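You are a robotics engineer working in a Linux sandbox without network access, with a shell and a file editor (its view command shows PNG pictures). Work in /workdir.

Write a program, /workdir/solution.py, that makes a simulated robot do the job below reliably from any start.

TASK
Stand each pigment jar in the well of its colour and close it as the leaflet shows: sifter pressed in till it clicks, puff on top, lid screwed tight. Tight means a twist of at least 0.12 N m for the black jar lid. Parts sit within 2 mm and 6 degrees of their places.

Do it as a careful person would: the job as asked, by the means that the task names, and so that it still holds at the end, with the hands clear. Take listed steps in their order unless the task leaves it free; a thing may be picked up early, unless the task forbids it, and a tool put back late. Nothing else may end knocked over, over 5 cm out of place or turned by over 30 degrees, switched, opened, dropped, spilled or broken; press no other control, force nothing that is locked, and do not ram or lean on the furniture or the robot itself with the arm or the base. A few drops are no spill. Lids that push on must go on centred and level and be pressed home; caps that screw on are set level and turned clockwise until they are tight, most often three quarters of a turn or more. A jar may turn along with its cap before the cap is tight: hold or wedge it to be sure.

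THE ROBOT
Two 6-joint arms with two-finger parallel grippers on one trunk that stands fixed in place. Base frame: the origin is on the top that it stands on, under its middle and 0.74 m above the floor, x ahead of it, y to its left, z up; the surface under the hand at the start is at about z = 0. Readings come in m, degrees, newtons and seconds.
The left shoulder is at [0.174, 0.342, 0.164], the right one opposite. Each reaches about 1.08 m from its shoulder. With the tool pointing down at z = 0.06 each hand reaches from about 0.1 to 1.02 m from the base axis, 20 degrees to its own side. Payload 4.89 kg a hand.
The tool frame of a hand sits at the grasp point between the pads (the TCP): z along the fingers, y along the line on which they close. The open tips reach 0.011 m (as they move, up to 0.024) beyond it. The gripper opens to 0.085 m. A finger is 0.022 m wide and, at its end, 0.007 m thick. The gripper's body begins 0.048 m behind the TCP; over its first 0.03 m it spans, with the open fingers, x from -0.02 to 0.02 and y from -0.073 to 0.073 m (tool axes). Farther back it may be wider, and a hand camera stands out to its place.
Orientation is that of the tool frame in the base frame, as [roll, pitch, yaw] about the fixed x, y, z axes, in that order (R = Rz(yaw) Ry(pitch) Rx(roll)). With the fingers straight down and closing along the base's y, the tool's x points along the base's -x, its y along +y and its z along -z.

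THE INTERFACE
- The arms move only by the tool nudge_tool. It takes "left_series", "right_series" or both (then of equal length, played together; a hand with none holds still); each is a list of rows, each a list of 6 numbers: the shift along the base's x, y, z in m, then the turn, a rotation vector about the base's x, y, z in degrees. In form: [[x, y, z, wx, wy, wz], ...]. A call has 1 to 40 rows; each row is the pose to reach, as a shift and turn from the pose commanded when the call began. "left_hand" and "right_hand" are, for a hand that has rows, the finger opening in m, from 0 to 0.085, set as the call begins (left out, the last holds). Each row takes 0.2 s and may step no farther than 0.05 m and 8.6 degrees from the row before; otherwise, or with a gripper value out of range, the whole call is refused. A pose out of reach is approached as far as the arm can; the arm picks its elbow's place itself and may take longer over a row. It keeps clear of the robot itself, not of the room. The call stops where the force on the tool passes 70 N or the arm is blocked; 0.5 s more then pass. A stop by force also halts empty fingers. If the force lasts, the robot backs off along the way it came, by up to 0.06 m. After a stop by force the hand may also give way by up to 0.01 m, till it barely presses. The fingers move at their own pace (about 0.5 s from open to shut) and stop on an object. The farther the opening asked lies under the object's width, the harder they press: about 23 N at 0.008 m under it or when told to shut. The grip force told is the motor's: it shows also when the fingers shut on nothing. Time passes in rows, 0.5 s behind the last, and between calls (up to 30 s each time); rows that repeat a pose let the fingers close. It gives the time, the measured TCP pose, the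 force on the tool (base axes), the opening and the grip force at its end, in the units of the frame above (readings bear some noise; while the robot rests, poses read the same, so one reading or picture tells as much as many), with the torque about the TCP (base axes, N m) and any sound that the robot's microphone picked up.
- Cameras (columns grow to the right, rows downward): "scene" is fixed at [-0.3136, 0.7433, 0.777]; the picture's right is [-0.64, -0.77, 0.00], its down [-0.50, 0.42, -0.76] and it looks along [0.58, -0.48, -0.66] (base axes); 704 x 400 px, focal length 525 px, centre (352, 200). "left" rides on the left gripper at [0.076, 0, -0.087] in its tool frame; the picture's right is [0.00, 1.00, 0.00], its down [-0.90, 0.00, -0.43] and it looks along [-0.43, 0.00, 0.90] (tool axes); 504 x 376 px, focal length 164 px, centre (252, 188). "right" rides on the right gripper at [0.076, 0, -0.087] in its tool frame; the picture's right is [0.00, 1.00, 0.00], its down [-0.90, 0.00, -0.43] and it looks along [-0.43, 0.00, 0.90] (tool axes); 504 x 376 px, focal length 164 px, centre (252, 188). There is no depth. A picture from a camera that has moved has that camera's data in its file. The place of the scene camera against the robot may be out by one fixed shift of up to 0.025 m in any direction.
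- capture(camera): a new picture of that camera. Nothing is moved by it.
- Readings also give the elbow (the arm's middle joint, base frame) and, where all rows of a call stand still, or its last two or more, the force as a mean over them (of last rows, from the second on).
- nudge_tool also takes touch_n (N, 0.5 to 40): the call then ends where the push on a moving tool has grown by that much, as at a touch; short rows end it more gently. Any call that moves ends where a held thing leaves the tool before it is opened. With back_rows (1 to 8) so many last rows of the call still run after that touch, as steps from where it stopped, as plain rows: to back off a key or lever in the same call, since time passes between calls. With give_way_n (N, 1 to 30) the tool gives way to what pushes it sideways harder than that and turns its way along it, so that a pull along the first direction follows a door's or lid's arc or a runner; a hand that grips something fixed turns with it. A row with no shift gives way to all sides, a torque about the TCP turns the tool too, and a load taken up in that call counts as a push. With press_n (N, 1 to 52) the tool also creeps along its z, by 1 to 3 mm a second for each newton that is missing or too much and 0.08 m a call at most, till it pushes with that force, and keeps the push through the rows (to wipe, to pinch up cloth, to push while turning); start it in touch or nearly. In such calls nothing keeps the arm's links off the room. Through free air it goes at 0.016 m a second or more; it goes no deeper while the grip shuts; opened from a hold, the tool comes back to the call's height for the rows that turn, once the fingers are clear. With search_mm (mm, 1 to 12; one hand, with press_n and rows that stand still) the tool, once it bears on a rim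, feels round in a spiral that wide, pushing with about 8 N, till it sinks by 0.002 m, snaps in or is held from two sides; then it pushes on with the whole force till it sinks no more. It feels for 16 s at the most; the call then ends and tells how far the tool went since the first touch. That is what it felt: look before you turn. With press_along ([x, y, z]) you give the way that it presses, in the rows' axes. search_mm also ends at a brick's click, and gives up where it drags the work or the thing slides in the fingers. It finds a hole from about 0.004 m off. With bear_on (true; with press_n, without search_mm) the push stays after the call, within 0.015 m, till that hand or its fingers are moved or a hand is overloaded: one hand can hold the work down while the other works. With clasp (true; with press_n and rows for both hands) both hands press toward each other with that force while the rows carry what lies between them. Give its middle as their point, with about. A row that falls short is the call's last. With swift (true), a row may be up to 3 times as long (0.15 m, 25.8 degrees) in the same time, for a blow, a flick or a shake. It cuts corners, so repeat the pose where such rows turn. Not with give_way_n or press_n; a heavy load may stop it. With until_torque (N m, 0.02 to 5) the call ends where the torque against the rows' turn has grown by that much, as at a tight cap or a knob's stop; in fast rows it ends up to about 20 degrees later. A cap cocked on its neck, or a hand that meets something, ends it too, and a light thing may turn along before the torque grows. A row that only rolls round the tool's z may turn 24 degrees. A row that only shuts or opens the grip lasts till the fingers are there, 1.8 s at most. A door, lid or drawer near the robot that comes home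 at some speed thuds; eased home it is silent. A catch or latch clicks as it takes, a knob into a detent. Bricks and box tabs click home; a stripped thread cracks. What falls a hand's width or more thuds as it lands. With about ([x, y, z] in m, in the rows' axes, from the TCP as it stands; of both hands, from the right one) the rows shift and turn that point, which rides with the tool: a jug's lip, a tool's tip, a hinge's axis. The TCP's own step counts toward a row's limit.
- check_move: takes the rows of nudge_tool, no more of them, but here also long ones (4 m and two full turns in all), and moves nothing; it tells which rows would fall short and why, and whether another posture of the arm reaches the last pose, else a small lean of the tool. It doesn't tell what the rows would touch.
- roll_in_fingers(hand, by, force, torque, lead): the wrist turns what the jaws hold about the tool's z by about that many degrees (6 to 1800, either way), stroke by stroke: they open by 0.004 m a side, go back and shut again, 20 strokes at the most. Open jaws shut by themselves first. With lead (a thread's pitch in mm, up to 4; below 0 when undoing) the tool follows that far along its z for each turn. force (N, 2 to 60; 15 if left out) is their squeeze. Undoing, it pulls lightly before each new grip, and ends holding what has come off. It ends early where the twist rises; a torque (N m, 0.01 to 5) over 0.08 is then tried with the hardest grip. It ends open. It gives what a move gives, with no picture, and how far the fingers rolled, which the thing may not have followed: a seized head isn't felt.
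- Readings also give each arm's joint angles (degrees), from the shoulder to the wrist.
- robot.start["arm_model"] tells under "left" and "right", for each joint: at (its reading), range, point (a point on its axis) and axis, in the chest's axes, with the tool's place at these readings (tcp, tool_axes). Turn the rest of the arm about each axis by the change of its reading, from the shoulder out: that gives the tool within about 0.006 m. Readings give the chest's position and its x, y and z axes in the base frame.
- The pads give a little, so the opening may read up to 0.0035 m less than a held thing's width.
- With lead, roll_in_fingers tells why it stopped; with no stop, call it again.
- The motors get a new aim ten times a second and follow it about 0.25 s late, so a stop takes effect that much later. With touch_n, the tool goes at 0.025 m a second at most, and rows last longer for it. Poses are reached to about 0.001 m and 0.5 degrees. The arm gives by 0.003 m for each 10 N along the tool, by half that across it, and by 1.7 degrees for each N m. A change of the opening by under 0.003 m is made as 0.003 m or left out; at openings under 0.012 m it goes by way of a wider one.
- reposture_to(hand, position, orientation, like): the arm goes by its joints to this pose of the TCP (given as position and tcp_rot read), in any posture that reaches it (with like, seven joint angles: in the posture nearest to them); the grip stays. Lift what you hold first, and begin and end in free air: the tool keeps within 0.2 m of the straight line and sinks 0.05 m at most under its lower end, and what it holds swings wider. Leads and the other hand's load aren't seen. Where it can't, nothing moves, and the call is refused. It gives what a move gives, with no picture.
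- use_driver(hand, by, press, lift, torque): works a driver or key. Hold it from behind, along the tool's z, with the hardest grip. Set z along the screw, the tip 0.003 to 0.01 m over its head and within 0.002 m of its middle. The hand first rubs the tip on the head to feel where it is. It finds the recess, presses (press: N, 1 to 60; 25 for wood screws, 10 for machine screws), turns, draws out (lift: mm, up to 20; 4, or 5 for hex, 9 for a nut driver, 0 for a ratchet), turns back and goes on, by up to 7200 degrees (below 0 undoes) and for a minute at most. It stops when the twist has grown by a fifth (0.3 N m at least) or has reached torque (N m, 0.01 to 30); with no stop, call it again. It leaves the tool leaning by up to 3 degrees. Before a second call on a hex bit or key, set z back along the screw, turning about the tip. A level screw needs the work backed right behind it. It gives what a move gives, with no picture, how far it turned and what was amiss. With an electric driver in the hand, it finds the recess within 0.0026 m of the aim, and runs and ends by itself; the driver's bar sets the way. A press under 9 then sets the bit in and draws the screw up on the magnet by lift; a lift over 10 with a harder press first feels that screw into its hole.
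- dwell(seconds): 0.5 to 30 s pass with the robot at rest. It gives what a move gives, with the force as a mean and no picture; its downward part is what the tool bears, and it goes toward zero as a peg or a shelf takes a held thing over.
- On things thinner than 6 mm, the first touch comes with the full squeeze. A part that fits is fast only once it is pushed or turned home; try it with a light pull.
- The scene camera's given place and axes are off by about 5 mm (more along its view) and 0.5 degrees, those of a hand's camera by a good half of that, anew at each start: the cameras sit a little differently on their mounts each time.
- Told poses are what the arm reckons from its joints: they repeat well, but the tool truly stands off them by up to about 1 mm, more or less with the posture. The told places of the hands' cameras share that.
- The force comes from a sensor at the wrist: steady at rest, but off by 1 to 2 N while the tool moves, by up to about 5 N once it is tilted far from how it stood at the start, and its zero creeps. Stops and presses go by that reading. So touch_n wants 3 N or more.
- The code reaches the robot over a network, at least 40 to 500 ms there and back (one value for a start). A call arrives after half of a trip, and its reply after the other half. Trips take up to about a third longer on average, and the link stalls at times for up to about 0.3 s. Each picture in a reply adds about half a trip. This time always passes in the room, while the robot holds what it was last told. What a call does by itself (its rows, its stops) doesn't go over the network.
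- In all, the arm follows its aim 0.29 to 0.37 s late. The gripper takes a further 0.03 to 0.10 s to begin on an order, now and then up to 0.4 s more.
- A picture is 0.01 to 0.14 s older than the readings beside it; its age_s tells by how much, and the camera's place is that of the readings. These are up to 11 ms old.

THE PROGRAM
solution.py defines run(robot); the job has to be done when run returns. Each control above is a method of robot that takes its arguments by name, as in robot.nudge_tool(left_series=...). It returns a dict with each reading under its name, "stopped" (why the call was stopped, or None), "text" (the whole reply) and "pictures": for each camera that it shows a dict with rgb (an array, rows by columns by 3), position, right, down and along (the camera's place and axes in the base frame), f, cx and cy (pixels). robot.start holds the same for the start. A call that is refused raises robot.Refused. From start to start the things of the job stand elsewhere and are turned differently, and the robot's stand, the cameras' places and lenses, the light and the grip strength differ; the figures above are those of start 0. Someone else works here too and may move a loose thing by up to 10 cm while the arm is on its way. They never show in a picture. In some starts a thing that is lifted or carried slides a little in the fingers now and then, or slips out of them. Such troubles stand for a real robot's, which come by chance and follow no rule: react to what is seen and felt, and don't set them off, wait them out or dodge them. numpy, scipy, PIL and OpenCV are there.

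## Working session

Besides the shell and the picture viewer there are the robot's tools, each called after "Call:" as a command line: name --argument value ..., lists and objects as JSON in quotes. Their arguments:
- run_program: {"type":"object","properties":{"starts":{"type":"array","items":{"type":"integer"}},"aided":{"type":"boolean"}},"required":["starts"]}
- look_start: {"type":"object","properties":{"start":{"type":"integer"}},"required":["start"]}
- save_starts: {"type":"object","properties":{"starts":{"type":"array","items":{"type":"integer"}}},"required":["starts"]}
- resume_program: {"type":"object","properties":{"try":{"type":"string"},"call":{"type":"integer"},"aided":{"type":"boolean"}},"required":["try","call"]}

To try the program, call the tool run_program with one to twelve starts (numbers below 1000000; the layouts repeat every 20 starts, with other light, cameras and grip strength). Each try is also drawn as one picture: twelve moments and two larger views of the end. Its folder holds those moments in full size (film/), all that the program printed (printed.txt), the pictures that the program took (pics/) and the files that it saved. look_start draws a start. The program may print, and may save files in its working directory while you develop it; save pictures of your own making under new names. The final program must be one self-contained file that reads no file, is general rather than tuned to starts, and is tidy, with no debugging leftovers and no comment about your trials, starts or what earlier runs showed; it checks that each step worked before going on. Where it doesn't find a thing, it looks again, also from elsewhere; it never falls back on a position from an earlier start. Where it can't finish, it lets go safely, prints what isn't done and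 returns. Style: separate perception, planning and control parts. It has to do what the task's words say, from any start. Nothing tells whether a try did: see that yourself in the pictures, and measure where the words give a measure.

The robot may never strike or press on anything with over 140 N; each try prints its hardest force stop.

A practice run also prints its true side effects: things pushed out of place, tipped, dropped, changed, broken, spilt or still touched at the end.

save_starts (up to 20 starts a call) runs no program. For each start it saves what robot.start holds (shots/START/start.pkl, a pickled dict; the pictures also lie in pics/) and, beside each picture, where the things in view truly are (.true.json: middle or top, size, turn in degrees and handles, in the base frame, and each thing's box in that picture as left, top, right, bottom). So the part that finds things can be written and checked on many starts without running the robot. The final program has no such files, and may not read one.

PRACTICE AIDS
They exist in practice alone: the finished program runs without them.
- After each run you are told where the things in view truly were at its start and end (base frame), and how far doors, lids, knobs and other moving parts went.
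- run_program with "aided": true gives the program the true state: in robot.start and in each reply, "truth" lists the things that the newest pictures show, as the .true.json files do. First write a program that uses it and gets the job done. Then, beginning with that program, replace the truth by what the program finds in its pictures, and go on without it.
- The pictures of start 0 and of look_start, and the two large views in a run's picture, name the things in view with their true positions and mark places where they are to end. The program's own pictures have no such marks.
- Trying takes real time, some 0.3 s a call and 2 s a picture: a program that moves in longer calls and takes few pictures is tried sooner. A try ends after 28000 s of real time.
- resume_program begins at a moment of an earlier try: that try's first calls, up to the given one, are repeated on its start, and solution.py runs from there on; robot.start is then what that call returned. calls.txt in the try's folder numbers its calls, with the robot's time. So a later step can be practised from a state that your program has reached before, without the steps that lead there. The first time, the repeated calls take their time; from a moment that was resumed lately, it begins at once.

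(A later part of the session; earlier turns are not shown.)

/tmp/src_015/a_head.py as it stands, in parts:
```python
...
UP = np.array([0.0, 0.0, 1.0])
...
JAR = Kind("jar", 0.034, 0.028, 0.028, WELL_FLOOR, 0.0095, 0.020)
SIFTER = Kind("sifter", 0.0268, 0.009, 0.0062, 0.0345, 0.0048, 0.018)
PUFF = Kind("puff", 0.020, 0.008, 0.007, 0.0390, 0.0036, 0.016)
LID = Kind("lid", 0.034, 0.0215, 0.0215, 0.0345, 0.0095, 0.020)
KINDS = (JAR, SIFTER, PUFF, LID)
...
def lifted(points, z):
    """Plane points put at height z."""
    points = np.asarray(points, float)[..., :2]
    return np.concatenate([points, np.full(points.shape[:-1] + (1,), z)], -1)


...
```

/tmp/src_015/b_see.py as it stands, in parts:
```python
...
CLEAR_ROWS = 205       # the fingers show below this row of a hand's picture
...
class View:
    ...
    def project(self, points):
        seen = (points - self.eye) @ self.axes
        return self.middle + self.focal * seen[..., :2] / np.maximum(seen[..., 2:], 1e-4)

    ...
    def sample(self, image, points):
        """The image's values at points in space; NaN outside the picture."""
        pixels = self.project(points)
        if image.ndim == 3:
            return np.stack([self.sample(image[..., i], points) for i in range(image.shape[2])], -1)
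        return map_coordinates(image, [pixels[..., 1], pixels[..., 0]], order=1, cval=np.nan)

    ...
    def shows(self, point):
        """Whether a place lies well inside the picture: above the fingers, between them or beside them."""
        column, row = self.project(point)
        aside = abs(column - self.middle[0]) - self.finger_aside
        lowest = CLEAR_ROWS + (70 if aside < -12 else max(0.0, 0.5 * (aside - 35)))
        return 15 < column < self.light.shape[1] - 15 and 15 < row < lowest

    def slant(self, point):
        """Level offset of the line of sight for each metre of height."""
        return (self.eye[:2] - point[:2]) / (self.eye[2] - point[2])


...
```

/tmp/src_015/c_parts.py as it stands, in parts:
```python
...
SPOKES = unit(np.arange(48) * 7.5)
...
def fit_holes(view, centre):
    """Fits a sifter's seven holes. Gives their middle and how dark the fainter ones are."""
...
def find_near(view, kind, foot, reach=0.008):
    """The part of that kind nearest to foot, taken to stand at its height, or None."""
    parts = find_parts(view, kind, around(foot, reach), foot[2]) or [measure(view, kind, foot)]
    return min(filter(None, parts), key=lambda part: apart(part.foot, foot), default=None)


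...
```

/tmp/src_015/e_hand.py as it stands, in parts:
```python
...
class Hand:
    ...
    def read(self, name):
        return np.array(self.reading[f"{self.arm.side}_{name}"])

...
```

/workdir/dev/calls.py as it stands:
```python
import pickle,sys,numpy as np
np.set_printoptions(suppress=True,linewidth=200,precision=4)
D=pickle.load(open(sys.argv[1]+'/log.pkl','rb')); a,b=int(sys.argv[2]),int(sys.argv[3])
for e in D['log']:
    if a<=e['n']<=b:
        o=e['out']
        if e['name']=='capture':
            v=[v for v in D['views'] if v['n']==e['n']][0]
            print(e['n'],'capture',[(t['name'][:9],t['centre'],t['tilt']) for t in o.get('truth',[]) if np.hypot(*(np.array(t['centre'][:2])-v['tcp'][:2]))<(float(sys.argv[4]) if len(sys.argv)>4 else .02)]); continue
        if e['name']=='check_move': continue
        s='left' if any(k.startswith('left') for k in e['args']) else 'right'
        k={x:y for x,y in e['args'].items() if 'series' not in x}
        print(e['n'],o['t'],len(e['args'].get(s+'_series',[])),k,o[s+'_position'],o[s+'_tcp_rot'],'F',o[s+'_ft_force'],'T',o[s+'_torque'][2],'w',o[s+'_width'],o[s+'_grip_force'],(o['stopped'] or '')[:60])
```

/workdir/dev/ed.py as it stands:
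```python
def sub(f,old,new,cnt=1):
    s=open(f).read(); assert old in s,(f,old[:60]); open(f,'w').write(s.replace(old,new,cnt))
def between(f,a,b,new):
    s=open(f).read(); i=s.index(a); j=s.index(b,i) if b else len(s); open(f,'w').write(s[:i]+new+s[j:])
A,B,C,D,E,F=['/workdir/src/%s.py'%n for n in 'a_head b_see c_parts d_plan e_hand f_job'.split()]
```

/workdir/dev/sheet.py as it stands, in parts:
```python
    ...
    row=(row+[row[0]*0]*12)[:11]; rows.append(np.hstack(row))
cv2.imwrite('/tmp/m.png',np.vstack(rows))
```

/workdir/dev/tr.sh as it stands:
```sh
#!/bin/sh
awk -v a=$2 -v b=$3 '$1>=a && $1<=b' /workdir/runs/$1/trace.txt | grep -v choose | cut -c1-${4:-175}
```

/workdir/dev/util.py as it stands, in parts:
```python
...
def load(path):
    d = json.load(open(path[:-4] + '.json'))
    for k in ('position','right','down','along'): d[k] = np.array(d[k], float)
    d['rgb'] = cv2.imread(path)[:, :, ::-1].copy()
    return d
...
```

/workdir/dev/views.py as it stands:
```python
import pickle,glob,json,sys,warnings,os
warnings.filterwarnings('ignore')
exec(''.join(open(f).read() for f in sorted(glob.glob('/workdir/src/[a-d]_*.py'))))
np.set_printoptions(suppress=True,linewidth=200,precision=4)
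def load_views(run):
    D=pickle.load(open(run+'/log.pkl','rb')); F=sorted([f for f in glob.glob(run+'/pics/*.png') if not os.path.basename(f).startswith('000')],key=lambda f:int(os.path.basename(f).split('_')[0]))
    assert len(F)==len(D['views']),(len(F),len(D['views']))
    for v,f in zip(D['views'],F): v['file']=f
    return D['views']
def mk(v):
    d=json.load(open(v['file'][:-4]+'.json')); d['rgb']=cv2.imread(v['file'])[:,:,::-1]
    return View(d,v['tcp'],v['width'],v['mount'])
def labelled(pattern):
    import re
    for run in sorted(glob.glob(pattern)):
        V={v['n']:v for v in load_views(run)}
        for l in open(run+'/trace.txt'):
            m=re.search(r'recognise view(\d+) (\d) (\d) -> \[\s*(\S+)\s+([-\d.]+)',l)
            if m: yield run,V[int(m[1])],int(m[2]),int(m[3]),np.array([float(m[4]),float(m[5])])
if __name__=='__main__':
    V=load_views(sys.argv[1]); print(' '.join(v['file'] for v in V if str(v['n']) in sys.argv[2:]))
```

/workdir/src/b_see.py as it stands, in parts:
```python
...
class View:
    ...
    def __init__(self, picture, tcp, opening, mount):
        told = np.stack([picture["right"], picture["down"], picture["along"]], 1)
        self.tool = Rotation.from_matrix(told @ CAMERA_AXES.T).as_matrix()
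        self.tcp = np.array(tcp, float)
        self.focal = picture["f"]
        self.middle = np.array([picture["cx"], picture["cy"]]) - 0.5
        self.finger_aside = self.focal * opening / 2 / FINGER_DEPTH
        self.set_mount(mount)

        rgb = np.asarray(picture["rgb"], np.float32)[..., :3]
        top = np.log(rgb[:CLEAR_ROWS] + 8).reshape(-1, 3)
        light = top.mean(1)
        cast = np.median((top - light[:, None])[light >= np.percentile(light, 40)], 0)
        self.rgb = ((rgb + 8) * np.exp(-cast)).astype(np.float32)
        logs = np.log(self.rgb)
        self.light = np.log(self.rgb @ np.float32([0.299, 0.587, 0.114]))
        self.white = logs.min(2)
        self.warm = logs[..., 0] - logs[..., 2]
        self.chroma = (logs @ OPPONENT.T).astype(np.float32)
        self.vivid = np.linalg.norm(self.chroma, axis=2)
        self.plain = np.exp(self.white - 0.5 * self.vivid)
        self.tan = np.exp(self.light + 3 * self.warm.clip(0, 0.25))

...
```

```bash
cd /workdir && grep -B1 "SETBACK in set_down" runs/015*/trace.txt | grep " set " | sed 's/runs.015_//; s/.trace.txt//' | cut -c1-100; dev/tr.sh 015_start13 405 625 130 | grep -v "let_go\|seek_block\|bring "
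```

```text
start13-  75  150.2    set True 0.0029
start13- 171  328.8    set True 0.0051
start17- 118  216.9    set True 0.0062
start19- 144  290.5    set True 0.0071
start19- 172  347.8    set True 0.0071
start8- 117  230.4    set True 0.0065
start9- 107  192.0    set True 0.0038
 406  724.5    recognise view406 1 4 -> [0.3647 0.1614]
 406  724.5    seek_part puff 2 -> puff(0.3840 -0.0259 0.0080 y0)
 412  732.3    approach puff(0.3840 -0.0259 0.0080 y0) Pose(0.3840 -0.0259 0.0351 y315 l0) -> [puff(0.3841 -0.0261 0.0080 y0), Pos
 412  732.3 take puff(0.3841 -0.0261 0.0080 y0) Pose(0.3841 -0.0261 0.0351 y315 l0)
 419  744.8    recognise view419 2 3 -> [0.3161 0.1987]
 419  744.8 set_down [0.3161 0.1987 0.039 ] Pose(0.3164 0.1984 0.0661 y345 l0) 0.0435
 420  747.1    TEXT stopped in row 7 (left hand): the held thing left the tool; the commanded pose is now the measured one
 420  747.1 !! SETBACK in set_down the part slipped out of the fingers
 429  757.8    recognise view429 2 4 -> None
 429  757.8    take_stock 2 4 -> False
 429  757.8    seek_part puff 2 -> puff(0.4424 -0.1429 0.0080 y0)
 435  770.0    approach puff(0.4424 -0.1429 0.0080 y0) Pose(0.4424 -0.1429 0.0351 y315 l0) -> [puff(0.4413 -0.1410 0.0080 y0), Pos
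 435  770.0 take puff(0.4413 -0.1410 0.0080 y0) Pose(0.4413 -0.1410 0.0351 y315 l0)
 442  783.3    recognise view442 2 3 -> [0.3111 0.2067]
 442  783.3 put_back Load(part=Part(kind=Kind(name='puff', width=0.02, height=0.008, mark=0.007, seat=0.039, bite=0.0036, squeeze=
 453  804.9    recognise view453 2 4 -> None
 453  804.9    take_stock 2 4 -> False
 453  804.9    seek_part puff 2 -> puff(0.4413 -0.1410 0.0080 y0)
 459  816.2    approach puff(0.4413 -0.1410 0.0080 y0) Pose(0.4413 -0.1410 0.0351 y315 l0) -> [puff(0.4418 -0.1413 0.0080 y0), Pos
 459  816.2 take puff(0.4418 -0.1413 0.0080 y0) Pose(0.4418 -0.1413 0.0351 y315 l0)
 466  829.4    recognise view466 2 3 -> [0.3106 0.2062]
 466  829.4 put_back Load(part=Part(kind=Kind(name='puff', width=0.02, height=0.008, mark=0.007, seat=0.039, bite=0.0036, squeeze=
 477  850.8    recognise view477 2 4 -> None
 477  850.8    take_stock 2 4 -> False
 477  850.8    seek_part puff 2 -> puff(0.3183 0.1985 0.0430 y0)
 481  857.7 !! SETBACK in approach the puff was moved
 483  861.7    seek_part puff 2 -> puff(0.4418 -0.1413 0.0080 y0)
 489  870.6    approach puff(0.4418 -0.1413 0.0080 y0) Pose(0.4418 -0.1413 0.0351 y315 l0) -> [puff(0.4416 -0.1416 0.0080 y0), Pos
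 489  870.6 take puff(0.4416 -0.1416 0.0080 y0) Pose(0.4416 -0.1416 0.0351 y315 l0)
 495  882.7    TEXT stopped in row 10 (left hand): the held thing left the tool; the commanded pose is now the measured one
 504  896.0    recognise view504 2 4 -> None
 504  896.0    take_stock 2 4 -> False
 504  896.0    seek_part puff 2 -> puff(0.4117 0.0647 0.0080 y0)
 510  907.6 !! SETBACK in approach the puff was moved
 512  911.6    seek_part puff 2 -> puff(0.3777 -0.1760 0.0080 y0)
 518  919.8    approach puff(0.3777 -0.1760 0.0080 y0) Pose(0.3777 -0.1760 0.0351 y315 l0) -> [puff(0.3774 -0.1758 0.0080 y0), Pos
 518  919.8 take puff(0.3774 -0.1758 0.0080 y0) Pose(0.3774 -0.1758 0.0351 y315 l0)
 525  933.2    recognise view525 2 3 -> [0.3108 0.2062]
 525  933.2 put_back Load(part=Part(kind=Kind(name='puff', width=0.02, height=0.008, mark=0.007, seat=0.039, bite=0.0036, squeeze=
 536  955.6    recognise view536 2 4 -> None
 536  955.6    take_stock 2 4 -> False
 536  955.6    seek_part puff 2 -> puff(0.3185 0.1986 0.0430 y0)
 542  967.5    approach puff(0.3185 0.1986 0.0430 y0) Pose(0.3185 0.1986 0.0701 y345 l0) -> [puff(0.3183 0.1980 0.0413 y0), Pose(0
 542  967.5 take puff(0.3183 0.1980 0.0413 y0) Pose(0.3183 0.1980 0.0684 y345 l0)
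 549  978.0    recognise view549 2 3 -> [0.316  0.1987]
 549  978.0 set_down [0.316  0.1987 0.039 ] Pose(0.3155 0.1990 0.0661 y345 l0) 0.0435
 551  984.7    set True 0.0011
 556  990.5    recognise view556 2 4 -> [0.3158 0.1989]
 556  990.5    seek_part puff 3 -> puff(0.3774 -0.1758 0.0080 y0)
 562 1000.1    approach puff(0.3774 -0.1758 0.0080 y0) Pose(0.3774 -0.1758 0.0351 y315 l0) -> [puff(0.3770 -0.1757 0.0080 y0), Pos
 562 1000.1 take puff(0.3770 -0.1757 0.0080 y0) Pose(0.3770 -0.1757 0.0351 y315 l0)
 569 1013.8    recognise view569 3 3 -> [0.4267 0.1906]
 569 1013.8 set_down [0.4267 0.1906 0.039 ] Pose(0.4270 0.1913 0.0661 y345 l0) 0.0435
 571 1020.5    set True 0.0000
 576 1026.4    recognise view576 3 4 -> [0.4274 0.1906]
 580 1039.5 survey Pose(0.4000 -0.1300 0.1700 y-25 l0)
 582 1042.2    seek_part puff 4 -> puff(0.4125 0.0534 0.0080 y0)
 590 1063.4    approach puff(0.4125 0.0534 0.0080 y0) Pose(0.4125 0.0534 0.0351 y330 l0) -> [puff(0.4157 0.0578 0.0000 y0), Pose(0
 590 1063.4 take puff(0.4157 0.0578 0.0000 y0) Pose(0.4157 0.0578 0.0271 y330 l0)
 593 1069.6 !! SETBACK in take the fingers met something beside the puff
 595 1073.3    seek_part puff 4 -> puff(0.4157 0.0575 0.0080 y0)
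 601 1080.3    approach puff(0.4157 0.0575 0.0080 y0) Pose(0.4157 0.0575 0.0351 y0 l0) -> [puff(0.4158 0.0581 0.0000 y0), Pose(0.4
 601 1080.3 take puff(0.4158 0.0581 0.0000 y0) Pose(0.4158 0.0581 0.0271 y0 l0)
 604 1086.5 !! SETBACK in take the fingers met something beside the puff
 606 1090.2    seek_part puff 4 -> puff(0.4160 0.0581 0.0080 y0)
 612 1098.9    approach puff(0.4160 0.0581 0.0080 y0) Pose(0.4160 0.0581 0.0351 y270 l0) -> [puff(0.4157 0.0583 0.0000 y0), Pose(0
 612 1098.9 take puff(0.4157 0.0583 0.0000 y0) Pose(0.4157 0.0583 0.0271 y270 l0)
 619 1112.9    recognise view619 4 3 -> [0.3782 0.2287]
 619 1112.9 set_down [0.3782 0.2287 0.039 ] Pose(0.3779 0.2292 0.0661 y345 l0) 0.0435
 621 1119.6    set True 0.0001
```

```bash
cd /workdir && python - <<'EOF'
import re,glob,collections
import numpy as np
S=collections.defaultdict(list)
for f in sorted(glob.glob('runs/015*/trace.txt')):
    for l in open(f):
        m=re.search(r'take (\w*?)(jar|sifter|puff|lid)\(.* l(\d+)',l)
        if m: k=(m[2],int(m[3]))
        m=re.search(r' set (True|False) (\S+)',l)
        if m: S[k].append(float(m[2])*1000)
for k in sorted(S): a=np.array(S[k]); print(k,len(a),'med %.1f'%np.median(a),'odd',sorted(a[abs(a-np.median(a))>1.0].round(1).tolist()))
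EOF
```

```text
('jar', 0) 34 med -0.2 odd [2.9, 3.8, 6.2, 6.5, 7.1, 7.1]
('jar', 5) 5 med 0.0 odd []
('jar', 10) 13 med 0.8 odd [5.1]
('jar', 15) 15 med 1.4 odd []
('lid', 0) 59 med 0.0 odd []
('lid', 5) 1 med -0.3 odd []
('puff', 0) 60 med 0.2 odd [1.6]
('sifter', 0) 60 med -0.2 odd [1.0, 1.5]
```

```bash
cd /workdir && cat > dev/slides.py <<'EOF'
exec(open('/workdir/dev/views.py').read().split("if __name__")[0])
import re
NM={'jar':'pigment','sifter':'sifter','puff':'sponge','lid':'lid'}
for run in sorted(glob.glob(sys.argv[1])):
    L={l['n']:l for l in pickle.load(open(run+'/log.pkl','rb'))['log']}; lines=open(run+'/trace.txt').read().split('\n'); k=0
    for i,l in enumerate(lines):
        m=re.match(r'\s*(\d+)\s+\S+ take (\w*?)(jar|sifter|puff|lid)\((\S+) (\S+) (\S+)',l)
        if not m: continue
        k+=1; n=int(m[1]); end=next(x for x in lines[i+1:] if ' set ' in x or 'SETBACK' in x); ne=int(end.split()[0])
        dz=float(end.split()[-1])*1000 if ' set ' in end else None
        if dz is not None and abs(dz)<2.3: continue
        g=next((L[j] for j in range(n+1,ne+1) if L[j]['name']=='nudge_tool' and any(a.endswith('_hand') for a in L[j]['args'])),None)
        if not g: continue
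        side='left' if 'left_hand' in g['args'] else 'right'; o=g['out']
        def frame(o): return np.array(o[side+'_position']),Rotation.from_euler('xyz',o[side+'_tcp_rot'],degrees=True)
        kind={q.name:q for q in KINDS}[m[3]]; p,R=frame(o); c0=R.inv().apply(np.array([float(x) for x in m.groups()[3:]])+UP*kind.height/2-p)
        s=''
        for j in range(g['n'],ne+8):
            e=L[j]; o=e['out']
            if e['name']=='capture' and j<=ne:
                p,R=frame(o); T=[t for t in o['truth'] if NM[m[3]] in t['name'] and np.linalg.norm(np.array(t['centre'])-p)<.045]
                if T: s+=' [%s t%d]'%((1000*(R.inv().apply(np.array(T[0]['centre'])-p)-c0)).round(1),T[0]['tilt'])
            elif e['name']=='nudge_tool': s+=' w%.1f/%.0f'%(1000*o[side+'_width'],o[side+'_grip_force'])+('@%.1f'%(1000*o[side+'_position'][2]) if 'touch_n' in e['args'] else '')
        print(run[9:],'take#',k,m[2],m[3],n,'dz',dz,s)
EOF
python dev/slides.py 'runs/015_start*'
```

```text
Traceback (most recent call last):
  File "/workdir/dev/slides.py", line 21, in <module>
    p,R=frame(o); T=[t for t in o['truth'] if NM[m[3]] in t['name'] and np.linalg.norm(np.array(t['centre'])-p)<.045]
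        ~~~~~^^^
  File "/workdir/dev/slides.py", line 15, in frame
    def frame(o): return np.array(o[side+'_position']),Rotation.from_euler('xyz',o[side+'_tcp_rot'],degrees=True)
                                  ~^^^^^^^^^^^^^^^^^^
KeyError: 'left_position'
```

```bash
cd /workdir && sed -i "s/p,R=frame(o); T=\[t for t in o\['truth'\]/T=[t for t in o['truth']/; s/elif e\['name'\]=='nudge_tool': s+=/elif e['name']=='nudge_tool': p,R=frame(o); s+=/" dev/slides.py && python dev/slides.py 'runs/015_start*'
```

```text
start13 take# 1 red jar 65 dz 2.9  w34.0/27 w34.0/27 w34.0/27 [[-0.4 -0.1  3.2] t1] w34.0/27 w34.0/27@45.7 w34.0/27@45.7 w34.0/26 w34.0/27 w34.0/27@42.2 w34.0/27@42.2 w42.8/0 w43.3/0
start13 take# 5 purple jar 161 dz 5.1000000000000005  w34.0/27 w34.0/27 w34.0/27 [[-0.6 -0.3  4.5] t4] w34.0/27 w34.0/27@47.6 w34.0/27@47.6 w34.0/27 w34.0/27 w34.0/26@41.9 w34.0/27@41.9 w42.8/0 w42.8/0
start13 take# 15  puff 412 dz None  w18.5/7 w18.5/6 w18.5/6 [[ 0.1  0.6 -0.1] t2] w15.1/0 w24.4/0 w24.4/0 w84.8/0
start13 take# 16  puff 435 dz None  w18.5/7 w18.5/7 w18.5/7 [[ 0.2  0.5 -0.4] t1] w18.5/7 w18.5/7@34.5 w27.9/0 w27.9/0 w85.3/0
start13 take# 17  puff 459 dz None  w18.5/7 w18.5/7 w18.5/7 [[ 0.5 -0.5  0.1] t1] w18.5/7 w18.5/6@35.1 w27.9/0 w27.9/0 w85.3/0
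start13 take# 18  puff 489 dz None  w18.5/7 w18.5/6 w15.5/0 w24.4/0 w24.4/0 w85.3/0
start13 take# 19  puff 518 dz None  w18.5/7 w18.5/6 w18.5/7 [[ 0.4 -0.5 -0.3] t1] w18.5/6 w18.5/7@35.2 w27.9/0 w27.9/0 w85.3/0
start17 take# 3 teal jar 108 dz 6.2  w34.0/34 w34.0/35 w34.0/35 [[-0.2  0.5 -0.1] t0] w34.0/35 w34.0/35@49.6 w34.0/35@49.1 w34.0/34 w34.0/35 w34.0/35@36.6 w42.8/0 w42.8/0 w85.3/0
start19 take# 3 teal jar 134 dz 7.1000000000000005  w34.0/26 w34.0/26 w34.0/26 [[-0.3  0.7  0. ] t0] w34.0/26 w34.0/25@49.8 w34.0/26@49.8 w34.0/26 w34.0/26 w34.0/26@36.7 w42.8/0 w42.8/0 w84.8/0
start19 take# 4 teal jar 162 dz 7.1000000000000005  w34.0/26 w34.0/26 w34.0/26 [[-0.4  0.2 -0.6] t0] w34.0/26 w34.0/26@49.8 w34.0/26@49.7 w34.0/26 w34.0/26 w34.0/26@36.4 w42.8/0 w42.8/0 w84.8/0
start8 take# 3 teal jar 107 dz 6.5  w34.0/38 w34.0/38 w34.0/39 [[-0.1  0.  -0.1] t0] w34.0/38 w34.0/38@50.1 w34.0/38@49.7 w34.0/38 w34.0/38 w34.0/38@36.9 w42.9/0 w42.9/0 w85.3/0
start9 take# 2 yellow jar 97 dz 3.8  w34.0/34 w34.0/34 w34.0/34 [[0.3 0.  0.4] t0] w34.0/34 w34.0/34@46.2 w34.0/34@46.2 w34.0/34 w34.0/34 w34.0/33@40.3 w34.0/34@40.3 w42.8/0 w42.8/0
```

```bash
cd /workdir && for a in "19 134 200" "17 108 150" "8 107 150"; do set -- $a; echo start $1; dev/tr.sh 015_start$1 $2 $3 135 | grep "take \|set_down\| set \|recognise" | grep -v SETB | head -9; done; python dev/calls.py runs/015_start19 137 144 0.12 | cut -c1-260
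```

```text
start 19
 134  267.7 take tealjar(0.3173 0.3242 0.0040 y3) Pose(0.3173 0.3242 0.0364 y3 l0)
 141  282.4    recognise view141 2 0 -> [ 0.2783 -0.001 ]
 141  282.4 set_down [ 0.2783 -0.001   0.0102] Pose(0.2782 -0.0006 0.0426 y-64 l0) 0.0193
 144  290.5    set True 0.0071
 156  313.4    recognise view156 2 1 -> None
 162  325.0 take tealjar(0.3174 0.3246 0.0040 y3) Pose(0.3174 0.3246 0.0364 y3 l0)
 169  339.7    recognise view169 2 0 -> [ 0.2782 -0.001 ]
 169  339.7 set_down [ 0.2782 -0.001   0.0102] Pose(0.2782 -0.0009 0.0426 y-64 l0) 0.0193
 172  347.8    set True 0.0071
start 17
 108  196.7 take tealjar(0.3201 0.4397 0.0040 y0) Pose(0.3201 0.4397 0.0364 y0 l0)
 115  209.5    recognise view115 2 0 -> [0.3556 0.1535]
 115  209.5 set_down [0.3556 0.1535 0.0102] Pose(0.3556 0.1540 0.0426 y-39 l0) 0.0193
 118  216.9    set True 0.0062
 130  237.5    recognise view130 2 1 -> None
 136  249.1 take tealjar(0.3203 0.4404 0.0040 y0) Pose(0.3203 0.4404 0.0364 y0 l0)
 143  262.0    recognise view143 2 0 -> [0.3556 0.1536]
 143  262.0 set_down [0.3556 0.1536 0.0102] Pose(0.3555 0.1538 0.0426 y-39 l0) 0.0193
 145  269.3    set True -0.0004
start 8
 107  209.1 take tealjar(0.3185 0.4177 0.0040 y0) Pose(0.3185 0.4177 0.0364 y0 l0)
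 114  222.4    recognise view114 2 0 -> [0.3254 0.1416]
 114  222.4 set_down [0.3254 0.1416 0.0102] Pose(0.3250 0.1415 0.0426 y348 l0) 0.0193
 117  230.4    set True 0.0065
 129  252.3    recognise view129 2 1 -> None
 135  262.9 take tealjar(0.3191 0.4178 0.0040 y0) Pose(0.3191 0.4178 0.0364 y0 l0)
 142  276.2    recognise view142 2 0 -> [0.325  0.1414]
 142  276.2 set_down [0.325  0.1414 0.0102] Pose(0.3249 0.1416 0.0426 y348 l0) 0.0193
 144  283.8    set True -0.0003
137 275.3 4 {'left_hand': 0.02} [0.3171, 0.3244, 0.0365] [179.8, 0.1, -176.9] F [-0.5, -0.6, 0.5] T -0.01 w 0.034 26.0 
138 277.5 6 {} [0.3168, 0.3244, 0.0918] [179.8, 0.0, -176.9] F [-1.0, -0.4, -1.0] T -0.03 w 0.034 25.5 
140 282.4 18 {} [0.3115, -0.0697, 0.0915] [-179.8, 0.2, 115.7] F [-0.4, -0.5, -0.5] T -0.03 w 0.034 25.7 
141 capture [('sponge pu', [0.384, -0.126, 0.012], 0), ('yellow pi', [0.334, 0.026, 0.024], 0), ('teal pigm', [0.312, -0.07, 0.073], 0), ('black jar', [0.255, -0.116, 0.015], 0)]
142 285.8 9 {} [0.2784, -0.001, 0.0616] [-179.8, 0.2, 115.7] F [-0.7, -1.3, -0.4] T -0.01 w 0.034 26.1 
143 289.1 21 {'touch_n': 3.5} [0.2783, -0.001, 0.0498] [-179.8, 0.1, 115.7] F [-0.7, 0.1, -0.1] T -0.01 w 0.034 25.4 stopped in row 12 (left hand): the force on the tool changed
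144 290.5 11 {'touch_n': 3.5} [0.2782, -0.0009, 0.0498] [-179.8, 0.2, 115.7] F [-0.9, -0.6, -0.9] T -0.03 w 0.034 26.5 stopped in row 3 (left hand): the force on the tool changed 
```

```bash
cd /workdir && cat > dev/crops.py <<'EOF'
exec(open('/workdir/dev/views.py').read().split("if __name__")[0])
V={v['n']:v for v in load_views(sys.argv[1])}; out=[]; H=45
for spec in sys.argv[2:]:
    ns,p=spec.split('@'); p=np.array(eval(p))
    for n in ns.split(','):
        if int(n) not in V: continue
        v=V[int(n)]; c,r=mk(v).project(p).astype(int); im=cv2.copyMakeBorder(cv2.imread(v['file']),H,H,H,H,0)[r:r+2*H,c:c+2*H]
        im=cv2.resize(im,(270,270),interpolation=cv2.INTER_CUBIC); cv2.putText(im,n,(4,16),0,.6,(0,255,0),2); out.append(im)
while len(out)%5: out.append(out[0]*0)
cv2.imwrite('/tmp/m.png',np.vstack([np.hstack(out[i:i+5]) for i in range(0,len(out),5)]))
EOF
python dev/crops.py runs/015_start13 429,442,453,477,481,504,536,540,542,556@.318,.198,.046 508,510,588,590,612@.4157,.058,.006; python dev/calls.py runs/015_start13 429 429 0.15 | tr ')' '\n' | grep sponge;  python dev/calls.py runs/015_start13 494 495 0.15 | cut -c1-150
```

```text
, ('sponge pu', [0.318, 0.198, 0.045], 11
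, ('sponge pu', [0.365, 0.161, 0.043], 0
, ('sponge pu', [0.414, 0.123, 0.043], 0
495 882.7 15 {} [0.4023, 0.1008, 0.0993] [-179.6, 0.2, 157.6] F [-0.5, -0.3, -0.3] T 0.0 w 0.0155 0.0 stopped in row 10 (left hand): the held thing le
```

View /tmp/m.png

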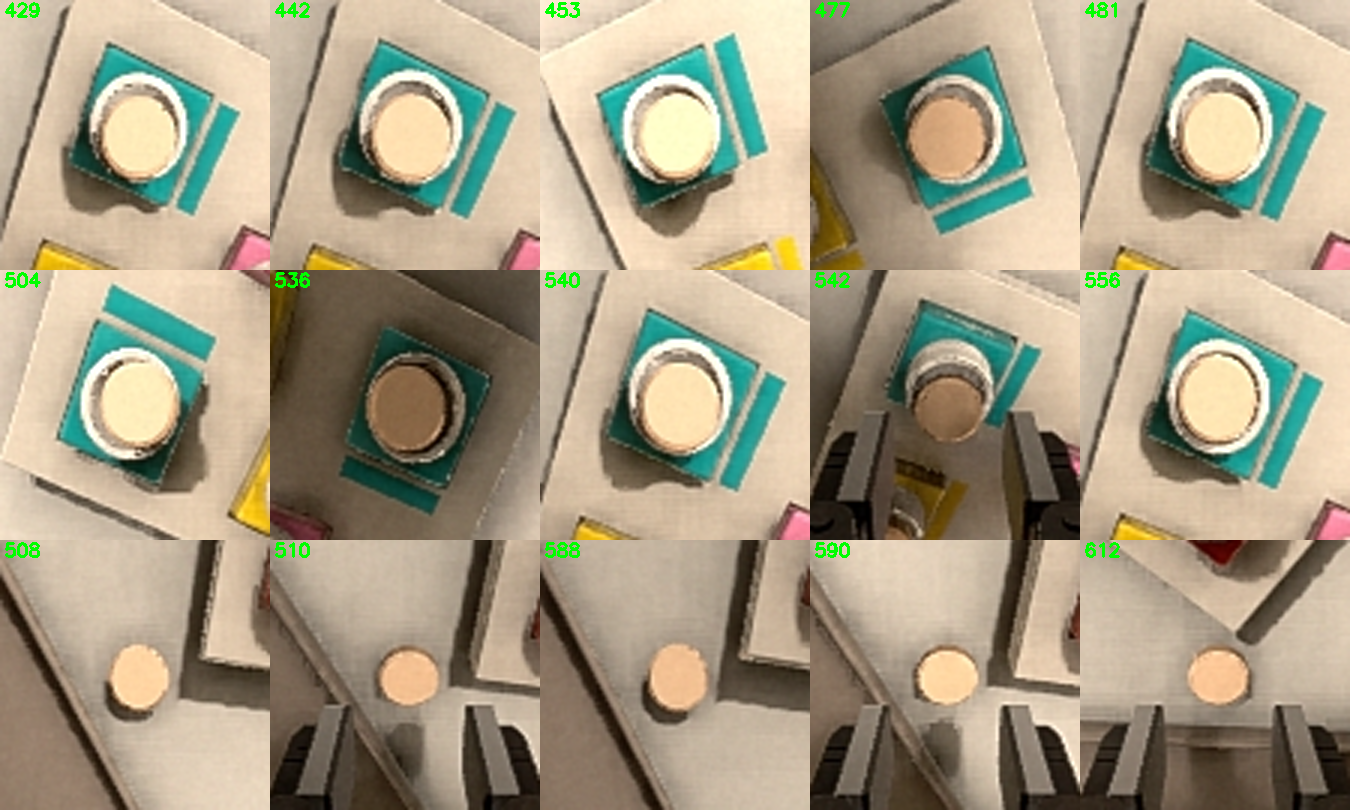

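```bash
cd /workdir && python - <<'EOF'
exec(open('/workdir/dev/ed.py').read())
sub(B,"        self.rgb = ((rgb + 8) * np.exp(-cast)).astype(np.float32)\n","""        balanced = ((rgb + 8) * np.exp(-cast)).astype(np.float32)
        self.rgb = balanced + ((rgb - 240) / 10).clip(0, 1) * (balanced.max(2, keepdims=True) - balanced)  # overexposed
""")
EOF
cat > /tmp/d.py <<'EOF'
exec(open('/workdir/dev/views.py').read().split("if __name__")[0])
import collections,re
F=collections.defaultdict(list); Hs=[]
def feat(view,mark,kind):
    disc=mark+np.r_[SPOKES[::3]*.003,SPOKES[1::3]*.006]; med=np.median(view.light[:CLEAR_ROWS])
    m=lambda im,p: np.nanmedian(view.sample(im,p))
    if kind is SIFTER: Hs.append((np.linalg.norm(view.eye-mark),fit_holes(view,mark)[1]))
    return (m(view.light,disc)-med,m(view.warm,disc),m(view.vivid,disc))
H={1:(JAR,JAR.seat),2:(SIFTER,SIFTER.seat),4:(PUFF,PUFF.seat),5:(LID,LID.seat)}
for run,v,well,stage,ax in labelled('runs/01[45]_start*'):
    if stage in H and (stage in (2,4) or well==4):
        k,z=H[stage]; F[k.name+'_seated'].append(feat(mk(v),lifted(ax,z+k.mark),k))
KK={k.name:k for k in KINDS}
for run in sorted(glob.glob('runs/01[45]_start*')):
    V=load_views(run); ns=[v['n'] for v in V]; sv=[(v['n'],mk(v)) for v in V if v['by'][-1]=='survey' and v['n']<70]
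    for l in open(run+'/trace.txt'):
        m=re.match(r'\s*(\d+)\s+\S+ take (\w*?)(jar|sifter|puff|lid)\((\S+) (\S+) (\S+)',l)
        if m and m[2] in ('','pink'):
            i=ns.index(int(m[1])); k=KK[m[3]]; foot=np.array([float(x) for x in m.groups()[3:]])
            for v in V[i-1:i+1]: F[k.name+m[2]+'_loose'].append(feat(mk(v),foot+UP*k.mark,k))
            if k is SIFTER:
                for n,view in sv:
                    if view.shows(foot) and np.hypot(*view.slant(foot))<.8: F['sifter_survey'].append(feat(view,foot+UP*k.mark,k))
print('light warm vivid')
for k in sorted(F): a=np.array(F[k]); print('%-18s'%k,len(a),' | '.join('%5.2f %5.2f'%(lo,hi) for lo,hi in zip(a.min(0),a.max(0))), np.percentile(a[:,1],[2,98]))
Hs=np.array(Hs)
for a in np.arange(.1,.36,.03): h=Hs[(Hs[:,0]>=a)&(Hs[:,0]<a+.03),1]; len(h) and print('%.2f'%a,len(h),np.sort(h)[:6].round(3),np.median(h).round(2))
V={v['n']:v for v in load_views('runs/015_start13')}
for n in (429,442,453,466,477,481,504,525,536):
    view=mk(V[n]); p=find_near(view,PUFF,np.array([.316,.1987,.043]),.018); s=find_near(view,SIFTER,np.array([.316,.1987,.033]))
    print(n,p and p.foot,s and (s.foot,fit_holes(view,s.foot+UP*SIFTER.mark)[1]))
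for n in (508,510,588,590):
    p=find_near(mk(V[n]),PUFF,np.array([.4157,.0578,.008])); print(n,p and p.foot)
EOF
python /tmp/d.py
```

```text
light warm vivid
jar_seated         39 -0.57 -0.08 |  0.21  0.41 |  0.37  0.47 [0.2132 0.3296]
jarpink_loose      44 -1.14  0.29 |  0.24  0.89 |  0.40  0.84 [0.274  0.4786]
lid_loose          200 -2.38 -1.10 | -0.17  0.47 |  0.05  0.33 [-0.104   0.3579]
lid_seated         31 -1.99 -1.39 | -0.10  0.26 |  0.05  0.19 [-0.0974  0.2349]
puff_loose         222 -0.39  0.64 |  0.12  0.47 |  0.09  0.34 [0.185  0.4046]
puff_seated        199 -0.11  0.67 |  0.10  0.42 |  0.08  0.29 [0.1348 0.3743]
sifter_loose       200 -0.27  0.96 | -0.14  0.09 |  0.00  0.11 [-0.1173  0.0633]
sifter_seated      198  0.02  0.57 | -0.14  0.00 |  0.00  0.10 [-0.0978  0.    ]
sifter_survey      95 -0.57  0.66 | -0.08  0.16 |  0.00  0.11 [-0.069   0.0806]
0.10 12 [0.569 0.576 0.607 0.648 0.653 0.654] 0.65
0.13 260 [0.102 0.107 0.11  0.112 0.113 0.115] 0.49
0.16 122 [0.122 0.127 0.13  0.135 0.154 0.158] 0.37
0.19 4 [0.236 0.322 0.376 0.598] 0.35
0.22 2 [0.249 0.316] 0.28
0.25 62 [0.024 0.026 0.027 0.033 0.034 0.035] 0.18
0.28 29 [0.017 0.018 0.02  0.023 0.03  0.035] 0.12
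0.31 2 [0.199 0.463] 0.33
429 None (array([0.3089, 0.2072, 0.033 ]), np.float32(0.101808354))
442 [0.3183 0.1983 0.043 ] (array([0.3129, 0.2022, 0.033 ]), np.float32(0.082705304))
453 None (array([0.3105, 0.206 , 0.033 ]), np.float32(0.090890124))
466 None (array([0.3115, 0.2062, 0.033 ]), np.float32(0.094797134))
477 [0.3183 0.1985 0.043 ] (array([0.3095, 0.2052, 0.033 ]), np.float32(0.087094024))
481 None (array([0.3095, 0.2052, 0.033 ]), np.float32(0.08749552))
504 None (array([0.3105, 0.2062, 0.033 ]), np.float32(0.09896879))
525 None (array([0.3105, 0.206 , 0.033 ]), np.float32(0.09513006))
536 [0.3185 0.1986 0.043 ] None
508 [0.4157 0.0582 0.008 ]
510 None
588 [0.4157 0.0575 0.008 ]
590 [0.4123 0.0605 0.008 ]
```

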